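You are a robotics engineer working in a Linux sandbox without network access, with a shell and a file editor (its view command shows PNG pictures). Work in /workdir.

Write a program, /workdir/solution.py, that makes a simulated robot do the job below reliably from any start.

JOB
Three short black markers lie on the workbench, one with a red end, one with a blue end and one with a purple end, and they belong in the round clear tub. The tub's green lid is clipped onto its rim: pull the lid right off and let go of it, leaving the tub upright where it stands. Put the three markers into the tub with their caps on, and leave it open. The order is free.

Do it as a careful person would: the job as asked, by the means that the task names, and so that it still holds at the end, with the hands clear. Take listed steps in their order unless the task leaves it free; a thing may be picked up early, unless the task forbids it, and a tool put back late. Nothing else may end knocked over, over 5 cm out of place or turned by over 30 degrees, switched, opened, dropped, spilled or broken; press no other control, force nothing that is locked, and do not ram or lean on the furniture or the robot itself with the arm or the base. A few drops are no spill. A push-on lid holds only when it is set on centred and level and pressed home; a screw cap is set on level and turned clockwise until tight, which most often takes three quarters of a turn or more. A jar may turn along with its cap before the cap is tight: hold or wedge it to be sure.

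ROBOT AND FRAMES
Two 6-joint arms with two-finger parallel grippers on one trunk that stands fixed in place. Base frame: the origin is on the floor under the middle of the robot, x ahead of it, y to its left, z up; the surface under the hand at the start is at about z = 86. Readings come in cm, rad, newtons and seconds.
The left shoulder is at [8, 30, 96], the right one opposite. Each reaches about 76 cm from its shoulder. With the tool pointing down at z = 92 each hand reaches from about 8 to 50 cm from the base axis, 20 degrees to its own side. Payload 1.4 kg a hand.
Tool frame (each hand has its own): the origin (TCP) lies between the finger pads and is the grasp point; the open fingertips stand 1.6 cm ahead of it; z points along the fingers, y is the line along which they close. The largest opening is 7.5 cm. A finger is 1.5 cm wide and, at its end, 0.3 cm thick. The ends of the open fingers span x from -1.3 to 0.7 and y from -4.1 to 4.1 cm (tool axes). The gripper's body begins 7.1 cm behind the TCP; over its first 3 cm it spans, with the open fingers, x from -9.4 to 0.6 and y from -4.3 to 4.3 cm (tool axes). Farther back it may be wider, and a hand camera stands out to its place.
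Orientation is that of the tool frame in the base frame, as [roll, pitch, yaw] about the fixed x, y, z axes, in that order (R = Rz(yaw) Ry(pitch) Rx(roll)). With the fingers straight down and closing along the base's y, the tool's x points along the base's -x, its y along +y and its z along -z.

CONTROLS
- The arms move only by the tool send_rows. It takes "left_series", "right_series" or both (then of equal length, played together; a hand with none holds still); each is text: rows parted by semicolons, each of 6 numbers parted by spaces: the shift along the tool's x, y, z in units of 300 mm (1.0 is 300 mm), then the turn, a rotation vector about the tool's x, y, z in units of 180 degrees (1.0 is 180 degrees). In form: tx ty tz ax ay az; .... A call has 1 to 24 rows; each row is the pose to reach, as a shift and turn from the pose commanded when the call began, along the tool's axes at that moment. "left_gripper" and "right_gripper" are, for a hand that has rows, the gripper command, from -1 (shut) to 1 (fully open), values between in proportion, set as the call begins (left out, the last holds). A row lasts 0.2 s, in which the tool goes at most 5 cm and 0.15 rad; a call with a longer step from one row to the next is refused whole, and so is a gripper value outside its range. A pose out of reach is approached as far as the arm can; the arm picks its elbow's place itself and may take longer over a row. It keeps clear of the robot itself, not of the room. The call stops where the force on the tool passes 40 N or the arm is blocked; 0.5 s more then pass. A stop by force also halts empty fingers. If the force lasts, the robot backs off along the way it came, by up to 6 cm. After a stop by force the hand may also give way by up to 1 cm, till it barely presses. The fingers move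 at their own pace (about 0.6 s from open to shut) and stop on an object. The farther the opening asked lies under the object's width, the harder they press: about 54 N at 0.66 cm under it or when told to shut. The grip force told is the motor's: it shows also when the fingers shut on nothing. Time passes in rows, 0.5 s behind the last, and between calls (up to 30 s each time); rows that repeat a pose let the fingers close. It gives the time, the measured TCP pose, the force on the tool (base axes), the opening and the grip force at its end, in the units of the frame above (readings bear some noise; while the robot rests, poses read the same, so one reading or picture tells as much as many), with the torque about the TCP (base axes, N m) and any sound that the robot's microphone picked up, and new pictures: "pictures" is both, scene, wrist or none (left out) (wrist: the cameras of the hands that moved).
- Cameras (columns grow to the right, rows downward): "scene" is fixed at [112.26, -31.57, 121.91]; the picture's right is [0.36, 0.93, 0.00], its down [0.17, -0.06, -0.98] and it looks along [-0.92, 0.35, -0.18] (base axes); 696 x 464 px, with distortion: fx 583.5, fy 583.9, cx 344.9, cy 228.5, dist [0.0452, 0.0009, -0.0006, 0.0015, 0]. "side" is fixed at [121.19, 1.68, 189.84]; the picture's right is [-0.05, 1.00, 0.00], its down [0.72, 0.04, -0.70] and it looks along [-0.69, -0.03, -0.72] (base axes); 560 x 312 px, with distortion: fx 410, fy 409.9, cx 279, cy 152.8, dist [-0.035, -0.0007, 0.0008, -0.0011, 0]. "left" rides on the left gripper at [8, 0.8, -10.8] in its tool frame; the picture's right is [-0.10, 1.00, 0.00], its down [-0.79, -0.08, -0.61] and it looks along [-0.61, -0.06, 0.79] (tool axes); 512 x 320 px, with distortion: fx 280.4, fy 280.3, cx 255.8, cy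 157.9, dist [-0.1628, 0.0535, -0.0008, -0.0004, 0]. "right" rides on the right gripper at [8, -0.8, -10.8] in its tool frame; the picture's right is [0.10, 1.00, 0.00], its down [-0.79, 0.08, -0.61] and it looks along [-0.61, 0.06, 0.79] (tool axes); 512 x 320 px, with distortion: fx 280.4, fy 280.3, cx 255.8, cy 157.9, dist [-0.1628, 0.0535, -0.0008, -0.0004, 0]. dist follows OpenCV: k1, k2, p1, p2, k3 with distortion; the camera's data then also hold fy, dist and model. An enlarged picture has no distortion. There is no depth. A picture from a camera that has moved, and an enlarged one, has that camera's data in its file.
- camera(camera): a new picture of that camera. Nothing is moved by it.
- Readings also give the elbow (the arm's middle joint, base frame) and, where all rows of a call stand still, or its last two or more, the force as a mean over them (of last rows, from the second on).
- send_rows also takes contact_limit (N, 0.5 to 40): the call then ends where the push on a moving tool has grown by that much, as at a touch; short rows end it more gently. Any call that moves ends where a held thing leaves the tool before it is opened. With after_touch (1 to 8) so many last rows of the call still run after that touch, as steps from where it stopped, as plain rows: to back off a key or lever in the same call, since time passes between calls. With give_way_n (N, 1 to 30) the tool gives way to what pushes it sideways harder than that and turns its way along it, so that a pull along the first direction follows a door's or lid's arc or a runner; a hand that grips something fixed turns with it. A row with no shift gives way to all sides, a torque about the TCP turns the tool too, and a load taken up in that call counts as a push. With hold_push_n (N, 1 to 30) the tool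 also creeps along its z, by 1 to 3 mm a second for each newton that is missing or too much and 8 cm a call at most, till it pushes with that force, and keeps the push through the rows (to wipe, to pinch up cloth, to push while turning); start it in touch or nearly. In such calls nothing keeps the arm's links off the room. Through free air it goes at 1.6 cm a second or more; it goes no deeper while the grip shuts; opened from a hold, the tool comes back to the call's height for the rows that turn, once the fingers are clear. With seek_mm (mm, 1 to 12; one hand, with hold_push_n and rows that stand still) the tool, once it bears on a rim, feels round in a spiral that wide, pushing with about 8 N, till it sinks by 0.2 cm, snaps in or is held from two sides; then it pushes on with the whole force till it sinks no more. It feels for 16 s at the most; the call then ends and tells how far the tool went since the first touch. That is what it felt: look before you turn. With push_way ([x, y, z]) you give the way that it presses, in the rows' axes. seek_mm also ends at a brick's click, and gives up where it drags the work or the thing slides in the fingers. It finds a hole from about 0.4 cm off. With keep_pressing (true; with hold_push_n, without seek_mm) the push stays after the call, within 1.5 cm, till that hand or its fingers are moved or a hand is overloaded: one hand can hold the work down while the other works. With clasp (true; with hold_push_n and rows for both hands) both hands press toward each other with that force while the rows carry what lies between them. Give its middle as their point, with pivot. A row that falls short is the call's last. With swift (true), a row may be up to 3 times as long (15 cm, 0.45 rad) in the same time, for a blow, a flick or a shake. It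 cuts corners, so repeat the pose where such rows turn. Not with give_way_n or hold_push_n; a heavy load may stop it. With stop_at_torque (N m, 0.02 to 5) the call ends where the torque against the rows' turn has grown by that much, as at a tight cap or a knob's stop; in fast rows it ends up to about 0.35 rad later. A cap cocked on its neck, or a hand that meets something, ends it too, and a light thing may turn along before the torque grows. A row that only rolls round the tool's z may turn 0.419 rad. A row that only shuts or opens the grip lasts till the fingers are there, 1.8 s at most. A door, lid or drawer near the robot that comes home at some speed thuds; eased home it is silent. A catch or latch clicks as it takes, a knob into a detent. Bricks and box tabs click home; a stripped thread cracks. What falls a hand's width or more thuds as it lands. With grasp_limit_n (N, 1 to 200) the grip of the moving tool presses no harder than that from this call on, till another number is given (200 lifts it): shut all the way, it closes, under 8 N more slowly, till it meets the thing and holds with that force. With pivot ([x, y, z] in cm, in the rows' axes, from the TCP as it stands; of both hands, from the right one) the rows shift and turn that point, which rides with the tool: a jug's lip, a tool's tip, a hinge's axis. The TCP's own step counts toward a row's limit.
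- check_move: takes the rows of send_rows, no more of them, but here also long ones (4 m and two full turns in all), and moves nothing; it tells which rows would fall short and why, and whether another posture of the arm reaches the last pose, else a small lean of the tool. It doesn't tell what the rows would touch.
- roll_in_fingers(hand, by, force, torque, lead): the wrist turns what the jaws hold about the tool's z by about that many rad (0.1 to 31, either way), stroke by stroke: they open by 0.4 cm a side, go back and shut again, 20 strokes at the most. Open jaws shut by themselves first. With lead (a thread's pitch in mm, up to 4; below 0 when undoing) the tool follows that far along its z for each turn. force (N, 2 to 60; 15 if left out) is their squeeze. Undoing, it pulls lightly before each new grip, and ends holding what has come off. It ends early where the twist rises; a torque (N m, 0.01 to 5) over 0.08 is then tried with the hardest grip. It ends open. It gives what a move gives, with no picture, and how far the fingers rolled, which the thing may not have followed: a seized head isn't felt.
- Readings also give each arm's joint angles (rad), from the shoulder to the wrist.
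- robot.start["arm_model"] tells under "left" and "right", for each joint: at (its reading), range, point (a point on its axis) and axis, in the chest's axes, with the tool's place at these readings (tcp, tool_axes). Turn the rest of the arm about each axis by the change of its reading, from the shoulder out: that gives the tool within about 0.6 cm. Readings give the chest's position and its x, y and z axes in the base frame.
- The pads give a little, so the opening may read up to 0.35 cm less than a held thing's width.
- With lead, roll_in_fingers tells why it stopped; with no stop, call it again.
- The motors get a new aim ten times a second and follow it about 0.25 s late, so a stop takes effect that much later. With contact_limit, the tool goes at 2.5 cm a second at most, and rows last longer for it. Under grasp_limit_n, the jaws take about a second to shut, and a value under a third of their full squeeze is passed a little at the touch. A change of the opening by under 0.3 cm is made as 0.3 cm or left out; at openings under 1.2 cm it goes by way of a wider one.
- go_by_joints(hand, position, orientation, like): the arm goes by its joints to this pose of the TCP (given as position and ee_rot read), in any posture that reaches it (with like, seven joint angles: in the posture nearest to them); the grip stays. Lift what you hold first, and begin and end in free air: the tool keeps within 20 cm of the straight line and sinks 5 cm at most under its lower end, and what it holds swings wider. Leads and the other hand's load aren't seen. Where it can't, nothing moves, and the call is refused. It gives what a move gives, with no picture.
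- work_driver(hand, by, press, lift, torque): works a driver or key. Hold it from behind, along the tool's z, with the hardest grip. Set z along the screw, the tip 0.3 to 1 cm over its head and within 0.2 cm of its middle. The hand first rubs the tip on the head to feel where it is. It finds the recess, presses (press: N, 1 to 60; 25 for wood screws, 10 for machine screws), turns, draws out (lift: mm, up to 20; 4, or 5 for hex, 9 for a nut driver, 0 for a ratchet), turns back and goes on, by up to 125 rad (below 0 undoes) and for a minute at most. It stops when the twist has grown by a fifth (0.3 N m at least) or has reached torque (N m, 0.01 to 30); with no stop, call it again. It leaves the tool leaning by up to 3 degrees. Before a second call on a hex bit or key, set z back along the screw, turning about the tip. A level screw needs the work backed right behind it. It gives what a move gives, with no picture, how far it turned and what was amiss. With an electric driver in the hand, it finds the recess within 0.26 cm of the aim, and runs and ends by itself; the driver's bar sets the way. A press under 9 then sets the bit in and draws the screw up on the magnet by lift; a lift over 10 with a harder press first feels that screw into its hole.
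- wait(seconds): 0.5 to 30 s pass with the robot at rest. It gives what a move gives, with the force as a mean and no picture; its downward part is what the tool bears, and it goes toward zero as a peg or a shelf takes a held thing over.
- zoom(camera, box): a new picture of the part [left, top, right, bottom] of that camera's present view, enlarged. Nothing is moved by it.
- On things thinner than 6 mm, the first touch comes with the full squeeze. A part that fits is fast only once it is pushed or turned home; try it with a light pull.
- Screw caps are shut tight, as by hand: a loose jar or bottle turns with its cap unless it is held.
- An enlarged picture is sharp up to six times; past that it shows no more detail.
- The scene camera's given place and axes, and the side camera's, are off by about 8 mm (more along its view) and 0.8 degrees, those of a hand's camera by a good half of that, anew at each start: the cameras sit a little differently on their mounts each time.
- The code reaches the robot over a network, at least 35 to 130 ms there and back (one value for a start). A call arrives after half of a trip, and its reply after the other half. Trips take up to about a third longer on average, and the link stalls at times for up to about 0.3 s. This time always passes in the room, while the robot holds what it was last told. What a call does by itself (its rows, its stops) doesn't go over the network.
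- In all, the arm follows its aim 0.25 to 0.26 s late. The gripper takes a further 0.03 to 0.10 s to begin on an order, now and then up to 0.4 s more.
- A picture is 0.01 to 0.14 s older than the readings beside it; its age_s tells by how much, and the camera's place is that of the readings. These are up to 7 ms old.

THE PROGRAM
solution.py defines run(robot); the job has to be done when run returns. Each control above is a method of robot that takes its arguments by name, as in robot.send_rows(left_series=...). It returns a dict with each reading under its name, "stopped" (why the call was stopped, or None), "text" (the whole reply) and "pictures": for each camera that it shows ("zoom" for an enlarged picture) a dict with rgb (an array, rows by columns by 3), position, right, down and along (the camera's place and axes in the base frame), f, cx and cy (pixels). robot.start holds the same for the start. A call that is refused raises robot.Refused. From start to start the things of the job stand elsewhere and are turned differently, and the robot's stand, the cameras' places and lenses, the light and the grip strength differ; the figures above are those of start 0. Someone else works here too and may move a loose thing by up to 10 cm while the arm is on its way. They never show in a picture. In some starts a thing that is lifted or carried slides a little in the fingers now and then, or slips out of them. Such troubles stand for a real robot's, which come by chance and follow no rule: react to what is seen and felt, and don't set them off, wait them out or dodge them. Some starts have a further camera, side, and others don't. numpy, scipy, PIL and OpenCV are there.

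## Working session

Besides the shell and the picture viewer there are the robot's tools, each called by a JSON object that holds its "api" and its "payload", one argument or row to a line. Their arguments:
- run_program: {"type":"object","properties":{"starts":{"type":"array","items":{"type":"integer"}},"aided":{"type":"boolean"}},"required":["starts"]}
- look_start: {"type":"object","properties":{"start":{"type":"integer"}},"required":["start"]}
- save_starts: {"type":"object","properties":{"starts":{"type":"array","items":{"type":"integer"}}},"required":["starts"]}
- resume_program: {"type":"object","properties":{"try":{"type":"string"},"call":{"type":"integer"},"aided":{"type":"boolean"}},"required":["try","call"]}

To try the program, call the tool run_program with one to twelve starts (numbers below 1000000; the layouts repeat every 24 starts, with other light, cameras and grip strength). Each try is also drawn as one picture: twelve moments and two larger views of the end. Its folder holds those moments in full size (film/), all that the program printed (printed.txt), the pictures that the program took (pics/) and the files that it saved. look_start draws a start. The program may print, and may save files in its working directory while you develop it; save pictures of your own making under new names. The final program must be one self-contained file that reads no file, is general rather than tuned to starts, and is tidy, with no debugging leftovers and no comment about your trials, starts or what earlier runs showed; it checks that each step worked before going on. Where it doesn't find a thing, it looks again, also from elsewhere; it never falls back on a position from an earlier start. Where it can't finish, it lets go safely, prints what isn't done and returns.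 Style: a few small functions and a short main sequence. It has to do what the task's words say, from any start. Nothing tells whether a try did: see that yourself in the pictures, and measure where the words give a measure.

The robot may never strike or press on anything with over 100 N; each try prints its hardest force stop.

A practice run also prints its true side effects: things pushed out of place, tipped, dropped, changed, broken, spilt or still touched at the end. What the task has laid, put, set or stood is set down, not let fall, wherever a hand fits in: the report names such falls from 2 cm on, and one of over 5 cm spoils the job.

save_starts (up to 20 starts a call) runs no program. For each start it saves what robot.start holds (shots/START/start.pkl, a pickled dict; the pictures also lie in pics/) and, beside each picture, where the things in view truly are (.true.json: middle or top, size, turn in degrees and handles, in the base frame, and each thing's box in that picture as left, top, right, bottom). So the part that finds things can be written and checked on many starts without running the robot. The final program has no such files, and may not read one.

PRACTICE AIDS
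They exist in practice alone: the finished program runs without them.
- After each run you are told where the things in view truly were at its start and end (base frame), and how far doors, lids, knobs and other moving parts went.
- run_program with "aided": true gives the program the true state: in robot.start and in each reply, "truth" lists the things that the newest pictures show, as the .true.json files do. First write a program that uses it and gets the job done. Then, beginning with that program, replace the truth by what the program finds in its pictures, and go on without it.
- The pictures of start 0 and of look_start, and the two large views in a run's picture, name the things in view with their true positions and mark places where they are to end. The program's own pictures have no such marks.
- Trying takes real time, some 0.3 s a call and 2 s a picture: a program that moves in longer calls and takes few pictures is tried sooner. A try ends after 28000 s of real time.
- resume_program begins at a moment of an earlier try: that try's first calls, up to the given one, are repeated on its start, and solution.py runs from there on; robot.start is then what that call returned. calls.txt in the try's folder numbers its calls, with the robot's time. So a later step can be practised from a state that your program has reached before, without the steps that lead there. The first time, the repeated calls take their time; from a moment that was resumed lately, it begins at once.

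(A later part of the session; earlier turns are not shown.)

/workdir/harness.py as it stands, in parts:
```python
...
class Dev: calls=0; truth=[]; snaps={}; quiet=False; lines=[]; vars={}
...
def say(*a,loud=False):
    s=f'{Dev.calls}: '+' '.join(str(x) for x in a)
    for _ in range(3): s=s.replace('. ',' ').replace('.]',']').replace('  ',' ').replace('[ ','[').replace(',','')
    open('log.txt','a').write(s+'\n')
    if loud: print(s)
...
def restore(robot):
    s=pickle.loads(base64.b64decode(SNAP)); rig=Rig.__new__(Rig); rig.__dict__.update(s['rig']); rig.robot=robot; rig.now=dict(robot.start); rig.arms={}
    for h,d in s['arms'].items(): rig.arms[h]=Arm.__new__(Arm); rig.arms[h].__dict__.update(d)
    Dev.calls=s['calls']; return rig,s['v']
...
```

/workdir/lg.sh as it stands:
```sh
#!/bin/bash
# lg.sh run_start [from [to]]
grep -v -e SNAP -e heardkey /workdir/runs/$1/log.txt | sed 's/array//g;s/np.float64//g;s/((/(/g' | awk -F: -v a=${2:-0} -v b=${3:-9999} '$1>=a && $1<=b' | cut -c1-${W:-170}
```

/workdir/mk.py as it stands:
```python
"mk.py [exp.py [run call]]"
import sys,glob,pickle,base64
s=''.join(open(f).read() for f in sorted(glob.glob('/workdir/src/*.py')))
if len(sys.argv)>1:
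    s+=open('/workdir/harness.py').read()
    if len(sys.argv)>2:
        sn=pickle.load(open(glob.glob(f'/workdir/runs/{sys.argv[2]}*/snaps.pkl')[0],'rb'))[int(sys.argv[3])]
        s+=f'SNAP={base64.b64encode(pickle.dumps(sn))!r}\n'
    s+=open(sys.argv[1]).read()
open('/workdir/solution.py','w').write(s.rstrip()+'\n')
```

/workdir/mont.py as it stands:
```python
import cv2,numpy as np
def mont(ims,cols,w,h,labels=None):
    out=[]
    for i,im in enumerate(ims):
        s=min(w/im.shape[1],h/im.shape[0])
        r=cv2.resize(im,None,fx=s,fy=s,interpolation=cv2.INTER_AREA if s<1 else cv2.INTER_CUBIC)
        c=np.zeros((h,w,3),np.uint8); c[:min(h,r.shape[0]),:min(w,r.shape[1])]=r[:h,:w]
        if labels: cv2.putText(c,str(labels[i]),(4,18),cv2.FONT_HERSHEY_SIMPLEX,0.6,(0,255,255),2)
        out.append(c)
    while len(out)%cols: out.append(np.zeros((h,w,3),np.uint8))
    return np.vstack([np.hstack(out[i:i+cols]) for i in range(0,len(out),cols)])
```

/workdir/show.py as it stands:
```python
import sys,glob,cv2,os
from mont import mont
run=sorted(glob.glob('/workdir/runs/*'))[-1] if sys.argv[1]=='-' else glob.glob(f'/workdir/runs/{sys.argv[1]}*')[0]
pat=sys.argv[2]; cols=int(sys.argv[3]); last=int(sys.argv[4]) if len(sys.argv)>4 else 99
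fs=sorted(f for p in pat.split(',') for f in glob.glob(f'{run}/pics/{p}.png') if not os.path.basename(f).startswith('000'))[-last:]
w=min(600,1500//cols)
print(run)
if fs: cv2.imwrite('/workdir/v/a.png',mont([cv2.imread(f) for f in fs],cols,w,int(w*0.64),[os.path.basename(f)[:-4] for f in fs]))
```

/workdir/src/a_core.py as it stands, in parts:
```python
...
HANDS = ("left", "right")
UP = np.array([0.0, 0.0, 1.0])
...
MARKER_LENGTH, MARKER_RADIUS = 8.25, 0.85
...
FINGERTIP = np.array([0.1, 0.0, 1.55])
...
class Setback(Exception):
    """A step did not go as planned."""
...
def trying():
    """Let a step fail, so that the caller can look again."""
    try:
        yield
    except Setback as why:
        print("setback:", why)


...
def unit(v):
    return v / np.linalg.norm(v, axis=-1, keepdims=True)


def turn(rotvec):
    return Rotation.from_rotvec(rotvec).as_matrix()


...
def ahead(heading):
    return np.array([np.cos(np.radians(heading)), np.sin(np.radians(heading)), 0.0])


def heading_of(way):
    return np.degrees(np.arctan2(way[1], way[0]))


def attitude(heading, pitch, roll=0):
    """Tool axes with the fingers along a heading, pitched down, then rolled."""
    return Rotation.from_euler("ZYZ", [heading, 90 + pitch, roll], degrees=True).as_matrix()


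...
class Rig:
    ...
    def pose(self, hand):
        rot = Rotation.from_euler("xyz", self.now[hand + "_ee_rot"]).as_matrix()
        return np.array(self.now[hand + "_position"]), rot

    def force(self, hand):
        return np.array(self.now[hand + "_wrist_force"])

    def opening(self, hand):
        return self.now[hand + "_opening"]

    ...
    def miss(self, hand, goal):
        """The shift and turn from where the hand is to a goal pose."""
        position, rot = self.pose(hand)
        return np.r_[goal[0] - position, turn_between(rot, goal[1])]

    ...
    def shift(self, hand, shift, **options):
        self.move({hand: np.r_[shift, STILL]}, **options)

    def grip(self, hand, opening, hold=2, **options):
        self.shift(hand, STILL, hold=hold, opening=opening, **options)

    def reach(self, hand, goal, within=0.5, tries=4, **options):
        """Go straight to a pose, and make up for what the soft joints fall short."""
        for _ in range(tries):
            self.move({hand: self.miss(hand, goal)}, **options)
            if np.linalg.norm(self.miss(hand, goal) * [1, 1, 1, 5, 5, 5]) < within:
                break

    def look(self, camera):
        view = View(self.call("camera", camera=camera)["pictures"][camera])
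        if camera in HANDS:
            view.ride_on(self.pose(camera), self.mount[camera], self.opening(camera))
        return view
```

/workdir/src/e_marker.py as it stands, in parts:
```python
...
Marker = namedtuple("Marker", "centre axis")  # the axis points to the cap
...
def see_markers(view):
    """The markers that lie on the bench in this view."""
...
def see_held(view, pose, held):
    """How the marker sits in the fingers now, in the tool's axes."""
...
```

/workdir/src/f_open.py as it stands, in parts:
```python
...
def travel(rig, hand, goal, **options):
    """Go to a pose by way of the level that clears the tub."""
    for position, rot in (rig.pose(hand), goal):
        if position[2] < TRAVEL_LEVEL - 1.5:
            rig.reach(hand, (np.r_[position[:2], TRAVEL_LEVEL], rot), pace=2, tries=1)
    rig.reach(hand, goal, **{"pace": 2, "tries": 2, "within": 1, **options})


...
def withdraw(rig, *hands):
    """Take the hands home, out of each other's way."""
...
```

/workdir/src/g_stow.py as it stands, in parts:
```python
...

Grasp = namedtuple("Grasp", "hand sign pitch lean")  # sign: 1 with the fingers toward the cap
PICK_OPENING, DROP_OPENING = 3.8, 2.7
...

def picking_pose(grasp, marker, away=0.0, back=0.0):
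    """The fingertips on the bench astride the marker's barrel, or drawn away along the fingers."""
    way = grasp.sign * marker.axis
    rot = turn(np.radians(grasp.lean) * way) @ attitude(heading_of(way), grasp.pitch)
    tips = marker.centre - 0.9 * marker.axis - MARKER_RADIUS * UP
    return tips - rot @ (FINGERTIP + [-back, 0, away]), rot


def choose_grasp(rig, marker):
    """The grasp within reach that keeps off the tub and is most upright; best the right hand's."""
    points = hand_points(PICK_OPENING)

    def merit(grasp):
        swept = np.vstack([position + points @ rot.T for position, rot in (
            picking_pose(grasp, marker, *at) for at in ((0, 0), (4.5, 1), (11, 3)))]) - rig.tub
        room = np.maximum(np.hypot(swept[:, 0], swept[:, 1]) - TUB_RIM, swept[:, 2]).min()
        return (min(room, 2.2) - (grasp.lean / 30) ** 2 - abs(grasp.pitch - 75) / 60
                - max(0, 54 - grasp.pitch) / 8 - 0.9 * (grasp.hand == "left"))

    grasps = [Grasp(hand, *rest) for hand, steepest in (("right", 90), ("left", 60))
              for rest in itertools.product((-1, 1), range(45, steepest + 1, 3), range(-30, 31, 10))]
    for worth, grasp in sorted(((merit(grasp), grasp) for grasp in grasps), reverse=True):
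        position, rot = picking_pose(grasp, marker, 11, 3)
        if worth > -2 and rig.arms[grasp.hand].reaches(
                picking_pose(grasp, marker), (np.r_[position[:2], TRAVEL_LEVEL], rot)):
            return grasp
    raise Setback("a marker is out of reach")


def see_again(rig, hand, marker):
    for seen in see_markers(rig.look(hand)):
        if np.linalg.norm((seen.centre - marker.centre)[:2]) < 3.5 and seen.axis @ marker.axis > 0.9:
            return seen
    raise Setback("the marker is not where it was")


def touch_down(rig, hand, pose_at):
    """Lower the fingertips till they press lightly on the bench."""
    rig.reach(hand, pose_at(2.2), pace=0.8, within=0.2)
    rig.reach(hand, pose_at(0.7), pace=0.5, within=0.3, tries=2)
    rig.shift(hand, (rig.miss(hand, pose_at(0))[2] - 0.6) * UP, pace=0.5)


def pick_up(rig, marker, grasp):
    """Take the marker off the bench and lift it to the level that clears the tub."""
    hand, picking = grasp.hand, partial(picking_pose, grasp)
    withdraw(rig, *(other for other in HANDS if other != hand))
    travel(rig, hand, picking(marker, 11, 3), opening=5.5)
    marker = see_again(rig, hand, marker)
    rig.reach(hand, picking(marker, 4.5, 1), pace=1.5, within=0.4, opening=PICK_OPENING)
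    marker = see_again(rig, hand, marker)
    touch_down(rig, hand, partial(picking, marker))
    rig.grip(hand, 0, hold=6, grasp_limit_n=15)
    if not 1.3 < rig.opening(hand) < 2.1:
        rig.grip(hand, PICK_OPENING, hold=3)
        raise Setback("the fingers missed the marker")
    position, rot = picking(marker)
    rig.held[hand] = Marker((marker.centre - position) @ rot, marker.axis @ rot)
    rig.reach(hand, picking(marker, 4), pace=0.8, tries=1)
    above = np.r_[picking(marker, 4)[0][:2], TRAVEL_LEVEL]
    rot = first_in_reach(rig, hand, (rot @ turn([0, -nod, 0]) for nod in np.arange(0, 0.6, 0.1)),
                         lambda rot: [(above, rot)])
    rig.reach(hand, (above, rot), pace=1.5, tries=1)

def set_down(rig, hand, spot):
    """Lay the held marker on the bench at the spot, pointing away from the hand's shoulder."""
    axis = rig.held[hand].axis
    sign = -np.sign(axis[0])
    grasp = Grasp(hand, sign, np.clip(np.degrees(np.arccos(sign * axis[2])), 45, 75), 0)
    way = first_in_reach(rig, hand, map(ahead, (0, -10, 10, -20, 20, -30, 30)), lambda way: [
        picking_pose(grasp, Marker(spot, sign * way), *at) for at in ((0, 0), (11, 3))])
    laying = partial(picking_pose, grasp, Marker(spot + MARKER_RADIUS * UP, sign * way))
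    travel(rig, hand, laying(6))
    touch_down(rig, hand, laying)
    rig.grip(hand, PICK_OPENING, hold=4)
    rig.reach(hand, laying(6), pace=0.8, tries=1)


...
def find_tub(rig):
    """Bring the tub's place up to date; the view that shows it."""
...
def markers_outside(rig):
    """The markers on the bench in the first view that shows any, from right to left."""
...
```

```bash
cd /workdir && ./lg.sh 029_start10 78 200 | sed 's/|tub\[.*//' | cut -c1-150
```

```text
80: m[-0.5 -1.8 -0.1]|r[34 -15.6 107 ] a[21 72 -1] f[3 1 4] o0.1
81: see_tub ([45.1 -8.4 97.4]) 'true' ([44.7 -9.3 97 ]))
83: m[-0.1 -1 -0.1]|r[31.1 -7 105.1] a[14 74 -0] f[1 1 1] o0.1
84: see_markers [([42 0.9 87.6]) 4 ([42.3 0 86.9])) ([47.4 6.9 88.1]) 5 ([48.3 6 86.9])) ([41.3 13.7 87.8]) 4 ([42.3 13 86.9]))]
84: choose_grasp ('left' -1 57 -20)
85: m[0.1 -0.5 0 ]|r[29.9 -7.5 104 ] a[0 74 0] f[4 2 3] o0.1
86: free_spot [37.5 8.5 86 ]
88: m[0.9 2.9 0.3]|r[30.1 -34.9 102.7] a[0 73 0] f[-3 2 -3] o0.1
89: m[0.1 0.1 -0 ]|l[33.3 3.2 102.4] a[-24 52 -20] f[-0 2 0] o2.1
91: m[0.2 0.1 0.9]|l[33.2 3.3 94.3] a[-23 54 -19] f[0 1 -1] o5.5
92: see_markers [([42.7 0.4 85.9]) -1 ([42.3 0 86.9])) ([42 13.2 87.1]) -2 ([42.3 13 86.9]))]
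93: m[-0.1 0 -0.2]|l[39.7 2 89.5] a[-28 52 -20] f[-3 1 1] o3.8
94: see_markers [([42.6 0.2 86 ]) -1 ([42.3 0 86.9])) ([43.9 13.9 86.4]) -1 ([42.3 13 86.9]))]
95: m[0.1 0 -0.1]|l[41.5 1.2 88.3] a[-28 52 -20] f[-4 2 -0] o3.8
97: m[0 0.1 -0.8]|l[42.4 0.7 87.8] a[-29 51 -20] f[-6 4 10] o3.8
99: pregrip 0 [42.5 0.6 87.7] [-8 6 19] mk [42.3 0 86.9] tub [44.7 -9.3 91.5] 0
100: STOP stopped in row 1 (left hand): the force on the tool passed its limit a
100: setback: stopped in row 1 (left hand): the force on the tool passed its limit at 42 N (the readings are from after the stop)
101: m[-0.3 0.2 -0 ]|l[43.2 0.2 102.4] a[-29 50 -21] f[0 0 -2] o2.6
102: m[0 -0.4 0 ]|l[31 32.4 103 ] a[1 72 0] f[2 -0 0] o2.6
103: m[0.1 0.1 -0.5]|r[34.5 -14.3 107.4] a[28 69 -0] f[-4 -3 -4] o0.1
104: see_tub ([45.5 -8.3 97 ]) 'true' ([44.7 -9.3 97 ]))
105: m[0.3 -0.1 0.5]|r[30.7 -7.9 104.5] a[14 75 -0] f[-1 -2 -1] o0.1
106: see_markers [([41.9 0.8 87.6]) 4 ([42.3 0 86.9])) ([47.4 6.9 88 ]) 5 ([48.3 6 86.9])) ([41.2 13.6 87.7]) 4 ([42.3 13 86.9]))]
106: choose_grasp ('left' -1 60 -20)
107: m[-0.3 -0.3 -0.5]|r[30.3 -7.7 104.5] a[4 73 1] f[2 1 1] o0.1
108: free_spot [37.5 8.5 86 ]
109: m[0.1 0.4 -0.4]|r[30.9 -32.4 103.4] a[0 72 0] f[-0 1 -0] o0.1
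110: m[0.2 0.1 0.1]|l[33.6 3.4 102.3] a[-27 54 -20] f[-2 3 -2] o2.6
111: m[0.1 -0.1 -0.8]|l[33.7 3.5 96.4] a[-27 53 -21] f[-1 -2 4] o5.5
112: see_markers [([42.7 0.6 85.8]) -1 ([42.3 0 86.9])) ([42.4 13.7 86.7]) -1 ([42.3 13 86.9]))]
114: m[0.1 -0 -0 ]|l[39.8 2.3 89.4] a[-32 54 -20] f[3 -2 -1] o3.7
115: see_markers [([42.5 -0.3 86 ]) -1 ([42.3 -0.4 86.8])) ([42.6 13.4 86.7]) -2 ([42.3 13 86.9]))]
116: m[0.1 0.1 0 ]|l[41.6 0.8 88.2] a[-32 55 -20] f[-2 3 -1] o3.7
118: m[-0.1 0.2 -0.8]|l[42.5 0.3 87.8] a[-31 54 -20] f[-2 2 11] o3.7
120: pregrip 0 [42.5 0.3 87.7] [-6 5 18] mk [42.3 -0.4 86.8] tub [44.7 -9.3 91.5] 0
121: STOP stopped in row 1 (left hand): the force on the tool passed its limit a
121: setback: stopped in row 1 (left hand): the force on the tool passed its limit at 40 N (the readings are from after the stop)
122: m[-0.2 0.2 0.2]|l[43.1 0.1 102.2] a[-31 52 -21] f[-1 1 -2] o2.5
123: m[-0.1 -0.2 -0.3]|l[31.1 32.2 103.3] a[0 72 0] f[1 -1 0] o2.5
124: m[-0.1 0 0.1]|r[35.1 -14.1 106.8] a[29 71 0] f[-3 -3 -4] o0.1
125: see_tub ([45.5 -8.3 97 ]) 'true' ([44.7 -9.3 97 ]))
126: m[0 0 0.2]|r[31 -8 104.8] a[16 74 0] f[-3 -3 -4] o0.1
127: see_markers [([41.9 0.3 87.7]) 4 ([42.3 -0.4 86.8])) ([47.4 6.9 88 ]) 5 ([48.3 6 86.9])) ([41.3 13.6 87.7]) 5 ([42.3 13 86.9]))]
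127: choose_grasp ('left' -1 60 -20)
128: m[-0.4 -0.4 -0.5]|r[30.4 -7.6 104.5] a[3 72 1] f[3 3 3] o0.1
129: free_spot [37.5 8.2 86 ]
130: m[0.1 0.4 -0.1]|r[30.9 -32.4 103.1] a[-0 72 -0] f[1 1 1] o0.1
131: m[0.3 -0.1 0.1]|l[33.5 3.1 102.3] a[-27 54 -20] f[-2 3 -0] o2.5
132: m[-0.1 -0.1 -0.8]|l[33.8 3 96.5] a[-26 53 -21] f[-0 -1 2] o5.5
133: see_markers [([42.4 0.3 86 ]) -1 ([42.3 -0.4 86.8])) ([42.5 13.8 86.7]) -1 ([42.3 13 86.9]))]
135: m[-0.2 0.2 -0.2]|l[39.8 1.9 89.8] a[-32 54 -20] f[1 -2 -1] o3.7
136: see_markers [([42.5 -0.2 86.1]) -1 ([42.3 -0.4 86.8])) ([44.2 14 86.2]) -1 ([42.3 13 86.9]))]
140: m[0.1 -0 -0.1]|l[41.5 0.9 88.4] a[-31 54 -20] f[5 -2 -2] o3.7
142: m[0.1 0.1 -0.7]|l[42.2 0.4 87.8] a[-32 54 -20] f[-6 5 8] o3.7
144: pregrip 0 [42.2 0.4 87.7] [-7 7 17] mk [42.3 -0.4 86.8] tub [44.7 -9.3 91.5] 0
145: STOP stopped in row 1 (left hand): the force on the tool passed its limit a
145: setback: stopped in row 1 (left hand): the force on the tool passed its limit at 40 N (the readings are from after the stop)
146: m[-0.1 0.2 0.4]|l[42.4 0.2 102 ] a[-32 54 -21] f[-0 2 -2] o3.4
147: m[-0.2 -0.4 -0.4]|l[31.2 32.4 103.4] a[1 71 0] f[2 -1 2] o3.4
148: m[-0 0.2 -0 ]|r[35 -14.2 107 ] a[29 70 0] f[-3 -3 -4] o0.1
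149: see_tub ([45.4 -8.2 97 ]) 'true' ([44.7 -9.3 97 ]))
150: m[0 -0 0.3]|r[31 -8 104.7] a[16 74 0] f[-2 -2 -3] o0.1
151: see_markers [([41.9 0.4 87.7]) 4 ([42.3 -0.4 86.8])) ([47.4 6.9 88 ]) 5 ([48.3 6 86.9])) ([41.3 13.7 87.7]) 4 ([42.3 13 86.9]))]
151: choose_grasp ('left' -1 60 -20)
152: m[-0.3 -0.4 -0.5]|r[30.3 -7.6 104.5] a[3 73 1] f[4 2 2] o0.1
153: free_spot [37.5 8.2 86 ]
154: m[0.1 0.4 -0.2]|r[30.9 -32.4 103.2] a[-0 72 -0] f[1 1 2] o0.1
155: m[0.3 -0 0.2]|l[33.5 3 102.2] a[-27 55 -20] f[-2 2 -3] o3.4
156: m[-0 0 -0.8]|l[33.8 3 96.5] a[-27 53 -21] f[0 -0 2] o5.5
157: see_markers [([42.6 0.2 85.9]) 0 ([42.3 -0.4 86.8])) ([42.5 13.8 86.8]) -1 ([42.3 13 86.9]))]
159: m[0 -0.1 0.1]|l[39.7 2 89.4] a[-31 55 -20] f[0 -2 -2] o3.7
160: see_markers [([42.5 -0.2 86.1]) -1 ([42.3 -0.4 86.8]))]
161: m[0.1 0 -0.1]|l[41.5 0.9 88.5] a[-31 54 -20] f[-4 2 -0] o3.7
163: m[-0.3 0.2 -0.7]|l[42.6 0.3 87.8] a[-32 54 -21] f[-4 2 7] o3.7
165: pregrip 0 [42.6 0.3 87.8] [-6 5 16] mk [42.3 -0.4 86.8] tub [44.7 -9.3 91.5] 0
166: grip left 1.6 13.5
167: m[0.6 -0.3 2.2]|l[40.1 1.8 87.6] a[-31 57 -19] f[4 -1 -1] o1.6
168: m[0.2 -0.2 0.2]|l[40.5 1.7 102.2] a[-31 56 -19] f[-0 -1 -2] o1.6
169: m[0.1 0.2 0.1]|l[34.6 8.1 102.3] a[-0 60 0] f[4 -2 2] o1.6
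170: m[0 0 -0.4]|l[34.7 8.2 93 ] a[-1 59 -1] f[-1 -1 2] o1.6
171: m[0.1 -0.1 -0 ]|l[36.5 8.4 89.3] a[1 60 1] f[-2 0 1] o1.6
172: m[-0.1 0.1 -0.2]|l[37.5 8.2 88.2] a[-1 60 -0] f[-1 0 1] o1.6
174: pregrip 3.8 [38 7.8 87.8] [0 -2 7] mk [37.3 7.3 86.9] tub [44.7 -9.3 91.5] 0
175: grip left 3.78 0.0
176: m[0.4 -0.3 0.7]|l[34.4 8.5 91.8] a[2 61 1] f[1 -1 -1] o3.8
177: m[-0.1 0.1 -0.8]|l[34.5 8.4 103.2] a[1 60 0] f[-2 3 -2] o3.8
178: m[0.1 -0.1 0.5]|l[30.9 32.1 102.5] a[2 72 1] f[-1 -2 -2] o3.8
179: m[-0.1 -0.1 -0 ]|r[35.1 -14 106.9] a[29 71 0] f[-3 -2 -4] o0.1
180: see_tub ([45.3 -8.3 97.1]) 'true' ([44.7 -9.3 97 ]))
181: m[0.1 0 -0.6]|r[30.9 -8 105.6] a[17 73 0] f[-2 -2 -2] o0.1
182: see_markers [([36.7 8.1 87.4]) 5 ([37.3 7.6 86.8])) ([47.6 7 87.9]) 5 ([48.3 6 86.9])) ([41.4 13.7 87.6]) 4 ([42.3 13 86.9]))]
182: choose_grasp ('right' -1 54 0)
183: m[-0.3 -0.2 -0.5]|r[30.3 -7.8 104.5] a[3 73 1] f[1 1 1] o0.1
184: free_spot [38.2 2.2 86 ]
185: m[0 0 0.1]|r[38.7 6.2 102.3] a[4 54 0] f[-3 -5 -3] o0.1
186: m[0.2 0.1 0 ]|r[38.6 6.2 95.5] a[4 54 -1] f[3 5 1] o5.5
187: see_markers [([47.5 7 88 ]) 3 ([48.3 6 86.9]))]
188: m[-0.2 0.1 -0.1]|r[44.3 6.8 91.6] a[3 54 -0] f[-4 -6 -1] o3.7
189: see_markers [([52.4 6.9 86.3]) 2 ([48.3 6 86.9])) ([47.3 6.7 87.9]) 2 ([48.3 6 86.9]))]
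190: m[0.2 0 -0.1]|r[45.9 6.6 90.3] a[2 54 0] f[-4 -5 -1] o3.7
191: m[-0 -0.1 -0 ]|r[47 6.7 89 ] a[2 54 0] f[-5 -5 -0] o3.7
193: pregrip 0 [47 6.8 88.4] [4 4 6] mk [48.3 6 86.9] tub [44.7 -9.3 91.5] 0
194: grip right 1.6 12.1
195: m[0.3 0.1 2.1]|r[44.7 6.5 89.5] a[0 55 -1] f[4 5 0] o1.6
196: m[-0.2 -0.2 -0 ]|r[45.2 6.7 102.4] a[2 43 -0] f[2 1 -2] o1.6
197: m[-0.2 0.1 0 ]|r[41.4 -10.8 104.2] a[31 66 1] f[-0 2 -2] o1.6
198: see_held ([0.8 -0 0.2]) 28)
198: see_tub ([45.2 -8.9 97.2]) 'true' ([44.7 -9.3 97 ]))
199: m[-0.1 -0.2 -0.3]|r[45 -8.8 103.5] a[29 65 -0] f[-9 -6 -6] o1.6
200: see_held ([0.6 -0 0.4]) 28)
200: see_tub ([44.5 -9 97.2]) 'true' ([44.7 -9.3 97 ]))
```

```bash
cd /workdir && ./lg.sh 029_start10 200 300 | sed 's/|tub\[.*//' | grep -v ': m\[' | cut -c1-150; python show.py 029_start10 '18[79]_right,19[8]_right,200_right,2[1-9]*_right' 4 30; python - <<'E'
import cv2
im=cv2.imread('/workdir/v/a.png'); cv2.imwrite('/workdir/v/a.png',im[:960])
E
```

```text
200: see_held ([0.6 -0 0.4]) 28)
200: see_tub ([44.5 -9 97.2]) 'true' ([44.7 -9.3 97 ]))
205: pregrip 2.7 [44.8 -9 93.3] [-0 -0 2] mk [45.4 -9 91.9] tub [44.7 -9.3 91.5] 0
206: grip right 2.69 0.1
209: see_tub ([45.5 -8.4 97.1]) 'true' ([44.7 -9.2 97 ]))
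211: see_markers [([36.6 8.1 87.5]) 5 ([37.3 7.6 86.8])) ([41.2 13.6 87.7]) 4 ([42.3 13 86.9]))]
211: choose_grasp ('right' -1 75 10)
213: free_spot [47.5 5.8 86 ]
216: see_markers [([36.7 8.5 87.7]) 4 ([37.3 7.6 86.8]))]
219: see_markers [([36.6 8.3 87.6]) 4 ([37.3 7.6 86.8]))]
225: pregrip 0 [36.9 8 88.5] [4 5 8] mk [37.3 7.6 86.8] tub [44.7 -9.2 91.5] 0
226: grip right 1.64 13.3
231: see_held ([0.4 -0 1.4]) 68)
231: see_tub ([45.2 -8.9 97.3]) 'true' ([44.7 -9.2 97 ]))
233: see_held ([0.1 -0 1.4]) 80)
233: see_tub ([45 -8.9 97.3]) 'true' ([44.7 -9.2 97 ]))
240: pregrip 2.7 [44.6 -9 94.5] [4 2 1] mk [44.9 -9.4 93.1] tub [44.7 -9.2 91.5] 0
241: grip right 2.73 0.0
244: see_tub ([45.4 -8.4 97.2]) 'true' ([44.7 -9.3 97 ]))
246: see_markers [([41.3 13.7 87.7]) 4 ([42.3 13 86.9]))]
246: choose_grasp ('right' -1 60 10)
248: free_spot [46 6.5 86 ]
251: see_markers [([41.1 14 88.2]) 3 ([42.3 13 86.9]))]
253: see_markers [([41.3 13.7 88 ]) 2 ([42.3 13 86.9]))]
257: pregrip 0 [41.4 13.6 88.8] [0 2 6] mk [42.3 13 86.9] tub [44.7 -9.3 91.5] 0
258: grip right 1.6 12.1
262: see_held ([0.1 -0 1.2]) 63)
262: see_tub ([45.9 -8.8 97.6]) 'true' ([44.7 -9.3 97 ]))
264: see_held ([-0.2 0 1.7]) 66)
264: see_tub ([45 -9 97.5]) 'true' ([44.7 -9.3 97 ]))
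266: see_held ([0.1 -0 2 ]) 57)
266: see_tub ([45 -8.8 97.3]) 'true' ([44.7 -9.3 97 ]))
270: pregrip 2.7 [44.2 -9.1 94.8] [4 3 0] mk [44.6 -9.4 93.2] tub [44.7 -9.3 91.5] 0
271: grip right 2.69 0.0
274: see_tub ([45.4 -8.4 97.3]) 'true' ([44.7 -9.3 97 ]))
276: see_markers []
279: see_markers []
281: see_markers []
284: see_markers []
287: see_markers []
290: see_markers []
292: see_markers []
295: see_markers []
295: done
/workdir/runs/029_start10
```

View /workdir/v/a.png

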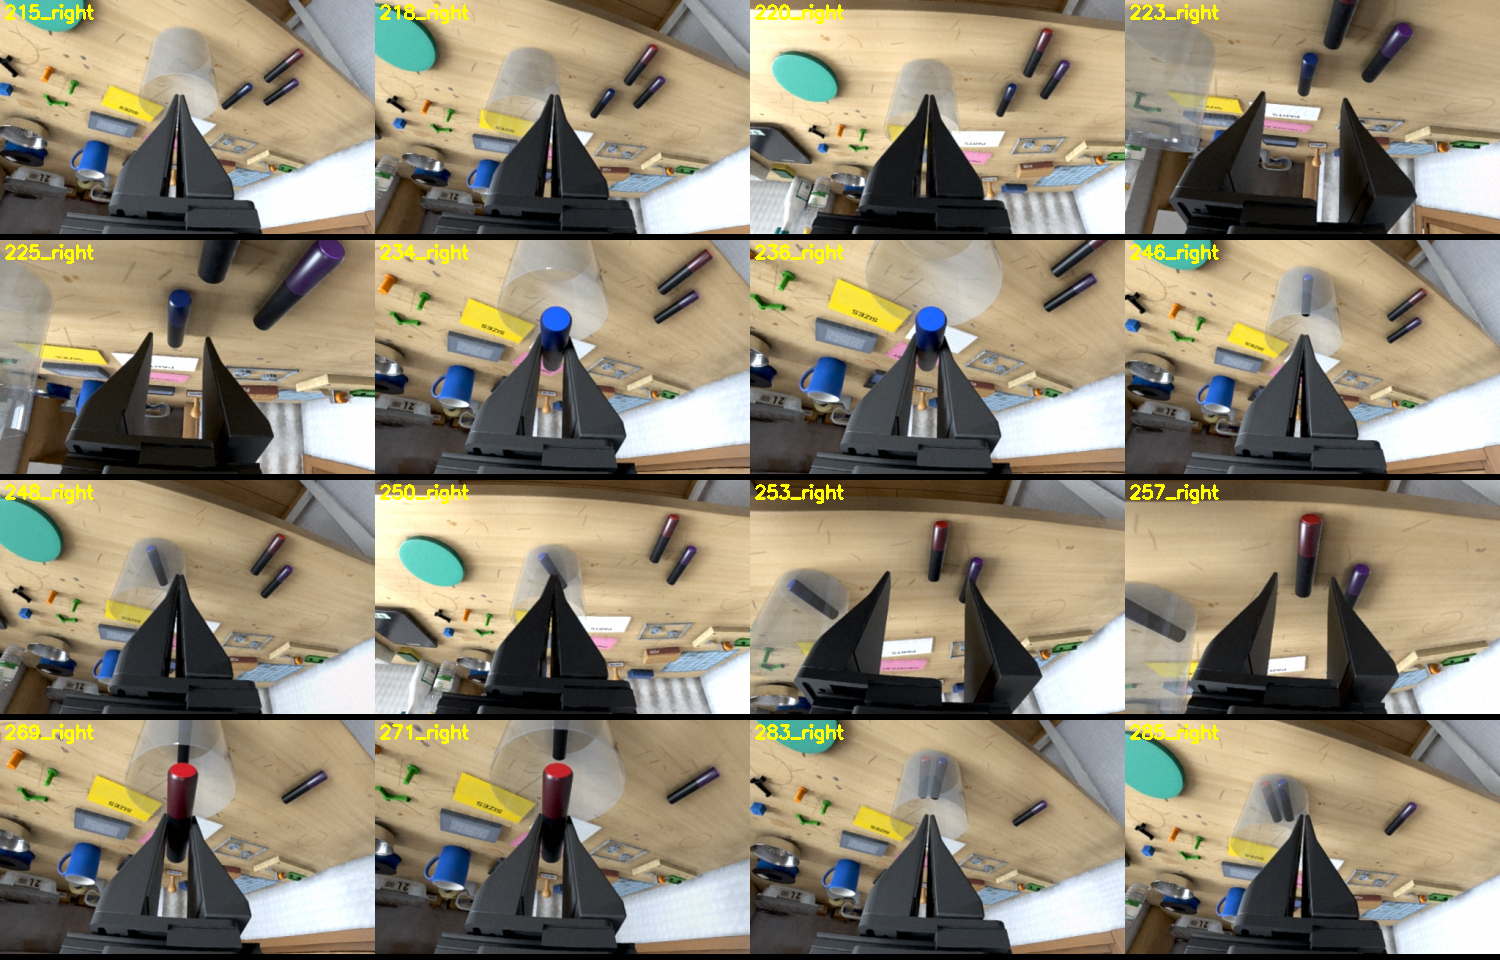

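```bash
cd /workdir && python - <<'E'
s=open('src/g_stow.py').read()
s=s.replace('"hand sign pitch lean")','"hand sign pitch skew lean")')
i=s.index('def picking_pose'); j=s.index('def choose_grasp')
s=s[:i]+'''def picking_pose(grasp, marker, away=0.0, back=0.0):
    """The fingertips on the bench astride the marker's barrel, or drawn away along the fingers."""
    heading = heading_of(grasp.sign * marker.axis) + grasp.skew
    rot = turn(np.radians(grasp.lean) * ahead(heading)) @ attitude(heading, grasp.pitch)
    corner = 0.5 * abs(rot[2, 0]) + 1.8 * abs(rot[2, 1])
    tips = marker.centre - 0.9 * marker.axis + (corner - MARKER_RADIUS) * UP
    return tips - rot @ (FINGERTIP + [-back, 0, away]), rot


'''+s[j:]
i=s.index('def touch_down'); j=s.index('def set_down')
s=s[:i]+'''def touch_down(rig, hand, pose_at):
    """Lower the fingertips till they press lightly on the bench."""
    rig.reach(hand, pose_at(2.2), pace=0.8, within=0.2)
    rig.reach(hand, pose_at(0.7), pace=0.5, within=0.3, tries=2)
    rig.shift(hand, (rig.miss(hand, pose_at(0))[2] - 0.45) * UP, pace=0.5)


def pick_up(rig, marker, grasp):
    """Take the marker off the bench and lift it a little."""
    hand, picking = grasp.hand, partial(picking_pose, grasp)
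    withdraw(rig, *(other for other in HANDS if other != hand))
    travel(rig, hand, picking(marker, 11, 3), opening=5.5)
    marker = see_again(rig, hand, marker)
    rig.reach(hand, picking(marker, 4.5, 1), pace=1.5, within=0.4, opening=PICK_OPENING)
    marker = see_again(rig, hand, marker)
    touch_down(rig, hand, partial(picking, marker))
    rig.grip(hand, 0, hold=6, grasp_limit_n=15)
    if not 1.3 < rig.opening(hand) < 2.6:
        rig.grip(hand, PICK_OPENING, hold=3)
        raise Setback("the fingers missed the marker")
    position, rot = picking(marker)
    rig.held[hand] = Marker((marker.centre - position) @ rot * [1, 0, 1], unit(marker.axis @ rot * [1, 0, 1]))
    rig.shift(hand, 5 * UP, pace=1)


'''+s[j:]
s=s.replace("45, 75), 0)","45, 75), 0, 0)")
open('src/g_stow.py','w').write(s)
E
cat > x10.py <<'E'
def run(robot):
    rig,v=restore(robot); Dev.vars['peek']=1
    rig.held={}; rig.tub=v['lid'][0]; find_tub(rig); M=markers_outside(rig)
    for k,(hand,p,sk,ln) in ((1,('right',54,15,0)),(2,('right',57,25,0)),(1,('right',57,30,0)),(2,('left',57,-30,0)),(2,('left',57,0,-10)),(1,('right',54,0,20))):
        m=M[k]; g=Grasp(hand,-1,p,sk+heading_of(m.axis*-1)*-1,ln); say('try',tuple(g),loud=True)
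        with trying():
            pick_up(rig,m,g); view=rig.look(hand); h=see_held(view,rig.pose(hand),rig.held[hand]); say('o',rig.opening(hand),h,loud=True)
            rig.shift(hand,-4.3*UP,pace=1); rig.grip(hand,3.8,hold=4); rig.shift(hand,5*UP-ahead(0),pace=1)
            M[k]=min(see_markers(rig.look(hand)),key=lambda n:np.linalg.norm(n.centre-m.centre))
            rig.reach(hand,picking_pose(Grasp(hand,-1,p,0,0),M[k],11,3),tries=1)
            # turn it back along x
            say('now',round(heading_of(-M[k].axis)),loud=True)
E
python mk.py x10.py 024_start10 78
```

```text
(no output)
```

{"api": "resume_program", "payload": {
  "try": "024_start10",
  "call": 78,
  "aided": true
}}

```text
start 10: the program ran to its end; ended at 273 s after 98 calls; force stops 0; side effects: none; picture: runs/030_start10/film.png
truly, at the start (base frame, cm): parts tub middle [44.2, -10.6, 91.5], turned 87.0 degrees; mini marker middle [42.3, 0.0, 86.9], turned -90.0 degrees; mini marker middle [48.3, 6.0, 86.9], turned -90.0 degrees; mini marker middle [42.3, 13.0, 86.9], turned -90.0 degrees; marker cap middle [39.3, 13.0, 86.9], turned -90.0 degrees; thick printed peg middle [60.5, -29.5, 87.5], turned -90.0 degrees; parts tub lid middle [44.2, -10.6, 96.7], turned 87.0 degrees; printed peg middle [62.0, -24.5, 87.5], turned -90.0 degrees; printed hook middle [63.1, -36.6, 86.4], turned -140.0 degrees; marker cap middle [45.3, 6.0, 86.9], turned -90.0 degrees; model kit runner middle [66.0, 21.0, 86.3], turned -84.0 degrees; index card middle [63.0, -11.5, 86.1], turned -94.0 degrees; marker cap middle [39.3, 0.0, 86.9], turned -90.0 degrees; printed hook middle [70.1, -27.9, 86.4], turned -65.0 degrees; printed test cube middle [71.0, -38.5, 87.0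], turned -75.0 degrees; slotted bracket middle [68.2, 49.5, 88.2], slid to 0.0 (shut -0.5, open 0.5)
truly, at the end (base frame, cm): parts tub middle [44.7, -9.3, 91.5], turned 87.0 degrees; mini marker middle [42.3, 0.0, 86.9], turned -90.0 degrees; mini marker middle [49.1, 6.1, 86.8], turned -91.0 degrees; mini marker middle [44.8, 15.0, 86.8], turned -65.0 degrees; marker cap middle [39.3, 0.0, 86.9], turned -90.0 degrees; marker cap middle [46.1, 6.1, 86.8], turned -91.0 degrees; marker cap middle [42.0, 13.8, 86.8], turned -65.0 degrees; index card middle [63.5, 3.5, 86.1], turned -87.0 degrees; model wheel middle [64.7, 18.3, 86.3], turned -84.0 degrees; index card middle [63.0, -11.5, 86.1], turned -94.0 degrees; model kit runner middle [66.0, 21.0, 86.3], turned -84.0 degrees; model gear middle [67.5, 24.2, 86.3], turned -84.0 degrees; index card middle [74.0, 3.0, 86.1], turned -97.0 degrees; parts tub lid middle [44.6, -31.1, 86.5], turned 44.0 degrees; printed peg middle [62.0, -24.5, 87.5], turned -90.0 degrees; bent steel tab middle [67.2, 37.0, 88.7], turned to 40.0 degrees (shut -20.0, open 70.0)
truly, parts that move: slotted bracket slides from -5 (shut) to 5 (open) mm: 0 at the start, 0 to 0 on the way, 0 at the end; small socket screw turns from 0 (shut) to 200 (open) degrees: 0 at the start, 0 to 0 on the way, 0 at the end; bent steel tab turns from -20 (shut) to 70 (open) degrees: 40 at the start, 40 to 40 on the way, 40 at the end
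84: try ('right' -1 54 np.float64(10.384954933384426) 0)
103: o 1.6 Marker(centre=array([0.1 0 1.5]) axis=array([0.8 0 -0.6]))
109: now 12
109: try ('right' -1 57 np.float64(20.59557378923587) 0)
127: setback: stopped in row 6 (right hand): the held thing left the tool
127: try ('right' -1 57 np.float64(17.571007335276697) 0)
140: o 1.6 Marker(centre=array([0.4 0 0.6]) axis=array([0.6 -0 -0.8]))
146: now 31
146: try ('left' -1 57 np.float64(-34.40442621076413) 0)
151: setback: the marker is not where it was
151: try ('left' -1 57 np.float64(-4.404426210764128) -10)
155: setback: the marker is not where it was
155: try ('right' -1 54 np.float64(-31.457607514401687) 20)
170: o 1.64 Marker(centre=array([1.7 -0 -0.1]) axis=array([0.4 0 -0.9]))
176: now 2
```

```bash
cd /workdir && ./lg.sh 030_start10 84 180 | sed 's/|tub\[.*//' | grep -e grip -e see_mark -e try -e STOP | cut -c1-170; ls runs/030_start10/pics/*.png | xargs -n1 basename | grep -v scene | tr '\n' ' '; python show.py 030_start10 '*_right,*_left' 4 16
```

```text
84: see_markers [([41.9 0.8 87.7]) 4 ([42.3 0 86.9])) ([47.4 6.9 88.1]) 5 ([48.3 6 86.9])) ([41.3 13.7 87.8]) 4 ([42.3 13 86.9]))]
84: try ('right' -1 54 (10.384954933384426) 0)
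88: see_markers [([47.1 6.7 88.3]) 3 ([48.3 6 86.9])) ([42.8 0.7 87.4]) 3 ([42.3 0 86.9]))]
92: see_markers [([52.2 7.7 86.3]) 1 ([48.3 6 86.9])) ([46.4 0.3 85.5]) 0 ([42.3 0 86.9])) ([47.1 6.7 88.1]) 3 ([48.3 6 86.9]))]
100: pregrip 0 [47 6.8 88.5] [1 0 2] mk [48.3 6 86.9] tub [44.7 -9.3 91.5] 0
101: grip right 1.6 13.6
105: pregrip 3.8 [47 6.7 89.3] [2 3 1] mk [48.2 6.1 87.6] tub [44.7 -9.3 91.5] 0
106: grip right 3.78 0.0
108: see_markers [([52.4 7.7 85.7]) 13 ([48.3 6.1 86.8])) ([47.5 6.7 88 ]) 12 ([48.3 6.1 86.8]))]
109: try ('right' -1 57 (20.59557378923587) 0)
113: see_markers [([47.7 7.3 88.2]) 12 ([48.3 6.1 86.8])) ([41.9 1.2 88 ]) 2 ([42.3 0 86.9])) ([41.2 13.9 88.3]) 3 ([42.3 13 86.9]))]
117: see_markers [([54.1 7.5 86.3]) 15 ([48.3 6.1 86.8])) ([43.4 0.7 87.4]) 0 ([42.3 0 86.9])) ([41.2 13.8 88.1]) 3 ([42.3 13 86.9]))]
125: pregrip 0 [41.2 13.6 88.6] [1 1 3] mk [42.3 13 86.9] tub [44.7 -9.3 91.5] 0
126: grip right 1.64 13.4
127: STOP stopped in row 6 (right hand): the held thing left the tool; the comma
127: try ('right' -1 57 (17.571007335276697) 0)
131: see_markers [([44.3 1.3 86.2]) 3 ([42.3 0 86.9])) ([47.6 6.8 88 ]) 13 ([48.3 6.1 86.8])) ([43.7 15.1 88 ]) 28 ([44.8 15 86.8]))]
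133: see_markers [([49 21.2 84.9]) 33 ([44.8 15 86.8])) ([47.5 6.4 87.9]) 14 ([48.3 6.1 86.8]))]
137: pregrip 0 [47.6 6.1 88.5] [2 2 4] mk [48.3 6.1 86.8] tub [44.7 -9.3 91.5] 0
138: grip right 1.6 13.1
142: pregrip 3.8 [47.7 6.1 89.4] [2 2 1] mk [48.7 6 87.7] tub [44.7 -9.3 91.5] 0
143: grip right 3.82 0.1
145: see_markers [([45.8 17.6 86.4]) 28 ([44.8 15 86.8])) ([48.1 6.4 88 ]) 31 ([48.8 6 86.8]))]
146: try ('left' -1 57 (-34.40442621076413) 0)
151: see_markers [([42.8 -1.1 84.1]) 2 ([42.3 0 86.9])) ([44.5 15.5 85.8]) 23 ([44.8 15 86.8])) ([49.6 5.8 84.7]) 28 ([48.8 6 86.8]))]
151: try ('left' -1 57 (-4.404426210764128) -10)
155: see_markers [([42.7 -0 84.7]) 0 ([42.3 0 86.9])) ([44.7 15.5 86 ]) 23 ([44.8 15 86.8])) ([48.6 6.4 85.4]) 28 ([48.8 6 86.8]))]
155: try ('right' -1 54 (-31.457607514401687) 20)
161: see_markers [([41.9 0.6 87.9]) 2 ([42.3 0 86.9])) ([48.2 6.5 88 ]) 30 ([48.8 6 86.8])) ([43.7 15 88.1]) 26 ([44.8 15 86.8]))]
163: see_markers [([46.2 16.8 86.8]) 27 ([44.8 15 86.8])) ([43.5 0.3 86.9]) -1 ([42.3 0 86.9])) ([48.1 6.4 87.9]) 30 ([48.8 6 86.8]))]
167: pregrip 0 [47.8 6.3 89.1] [-2 0 3] mk [48.8 6 86.8] tub [44.7 -9.3 91.5] 0
168: grip right 1.64 15.5
172: pregrip 3.8 [47.8 6.4 89.4] [1 0 2] mk [49 6.2 87.3] tub [44.7 -9.3 91.5] 0
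173: grip right 3.82 0.0
175: see_markers [([48.1 6.7 88.1]) 2 ([49.1 6.1 86.8]))]
103_right.png 106_right.png 111_right.png 116_right.png 128_right.png 133_right.png 139_right.png 143_right.png 159_right.png 161_right.png 168_right.png 173_right.png 180_left.png 184_left.png 191_right.png 194_right.png 201_right.png 206_right.png /workdir/runs/030_start10
```

View /workdir/v/a.png

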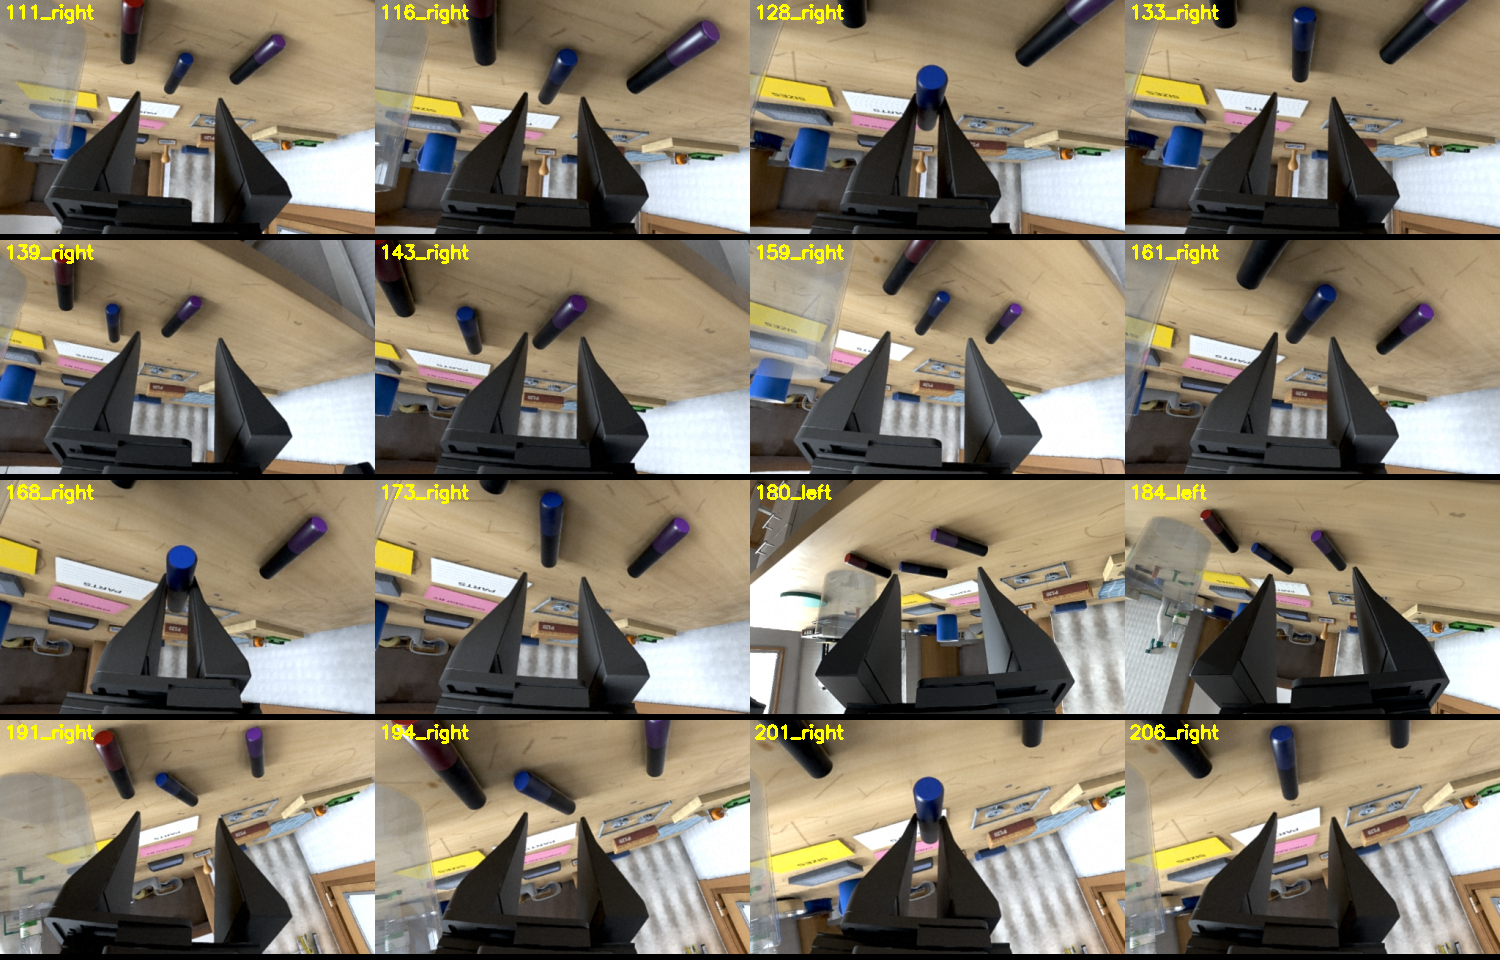

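```bash
cd /workdir && cat > x10.py <<'E'
def run(robot):
    rig,v=restore(robot); rig.held={}; rig.tub=v['lid'][0]
    for hand,c,p,sk in (('right',(40,-3),69,10),('right',(52,12),54,30),('right',(38,20),54,30),('left',(38,20),60,0),('left',(54,-2),54,-25),('left',(40,-3),60,-25)):
        m=Marker(np.r_[c,86.85],-ahead(0)); g=Grasp(hand,-1,p,sk,0); at=partial(picking_pose,g,m)
        if c==(40,-3): at=partial(picking_pose,g,Marker(np.r_[35,-3,86.85],-ahead(0)))
        withdraw(rig,*(o for o in HANDS if o!=hand)); travel(rig,hand,at(8),opening=3.8)
        rig.reach(hand,at(4.5,1),pace=1.5,within=.4); rig.reach(hand,at(2.5),pace=.8,within=.3); o=f'{hand} {c}'
        for _ in range(10):
            rig.shift(hand,-.45*UP,pace=.5); o+=f" {-rig.miss(hand,at())[2]:.2f}/{rig.force(hand)[2]:.0f}"
            if rig.force(hand)[2]>14: break
        with trying():
            rig.grip(hand,1.7,hold=6,grasp_limit_n=15)
        o+=f" | {-rig.miss(hand,at())[:3]} {rig.force(hand).round()}"; print(o)
E
python mk.py x10.py 024_start10 78
```

```text
(no output)
```

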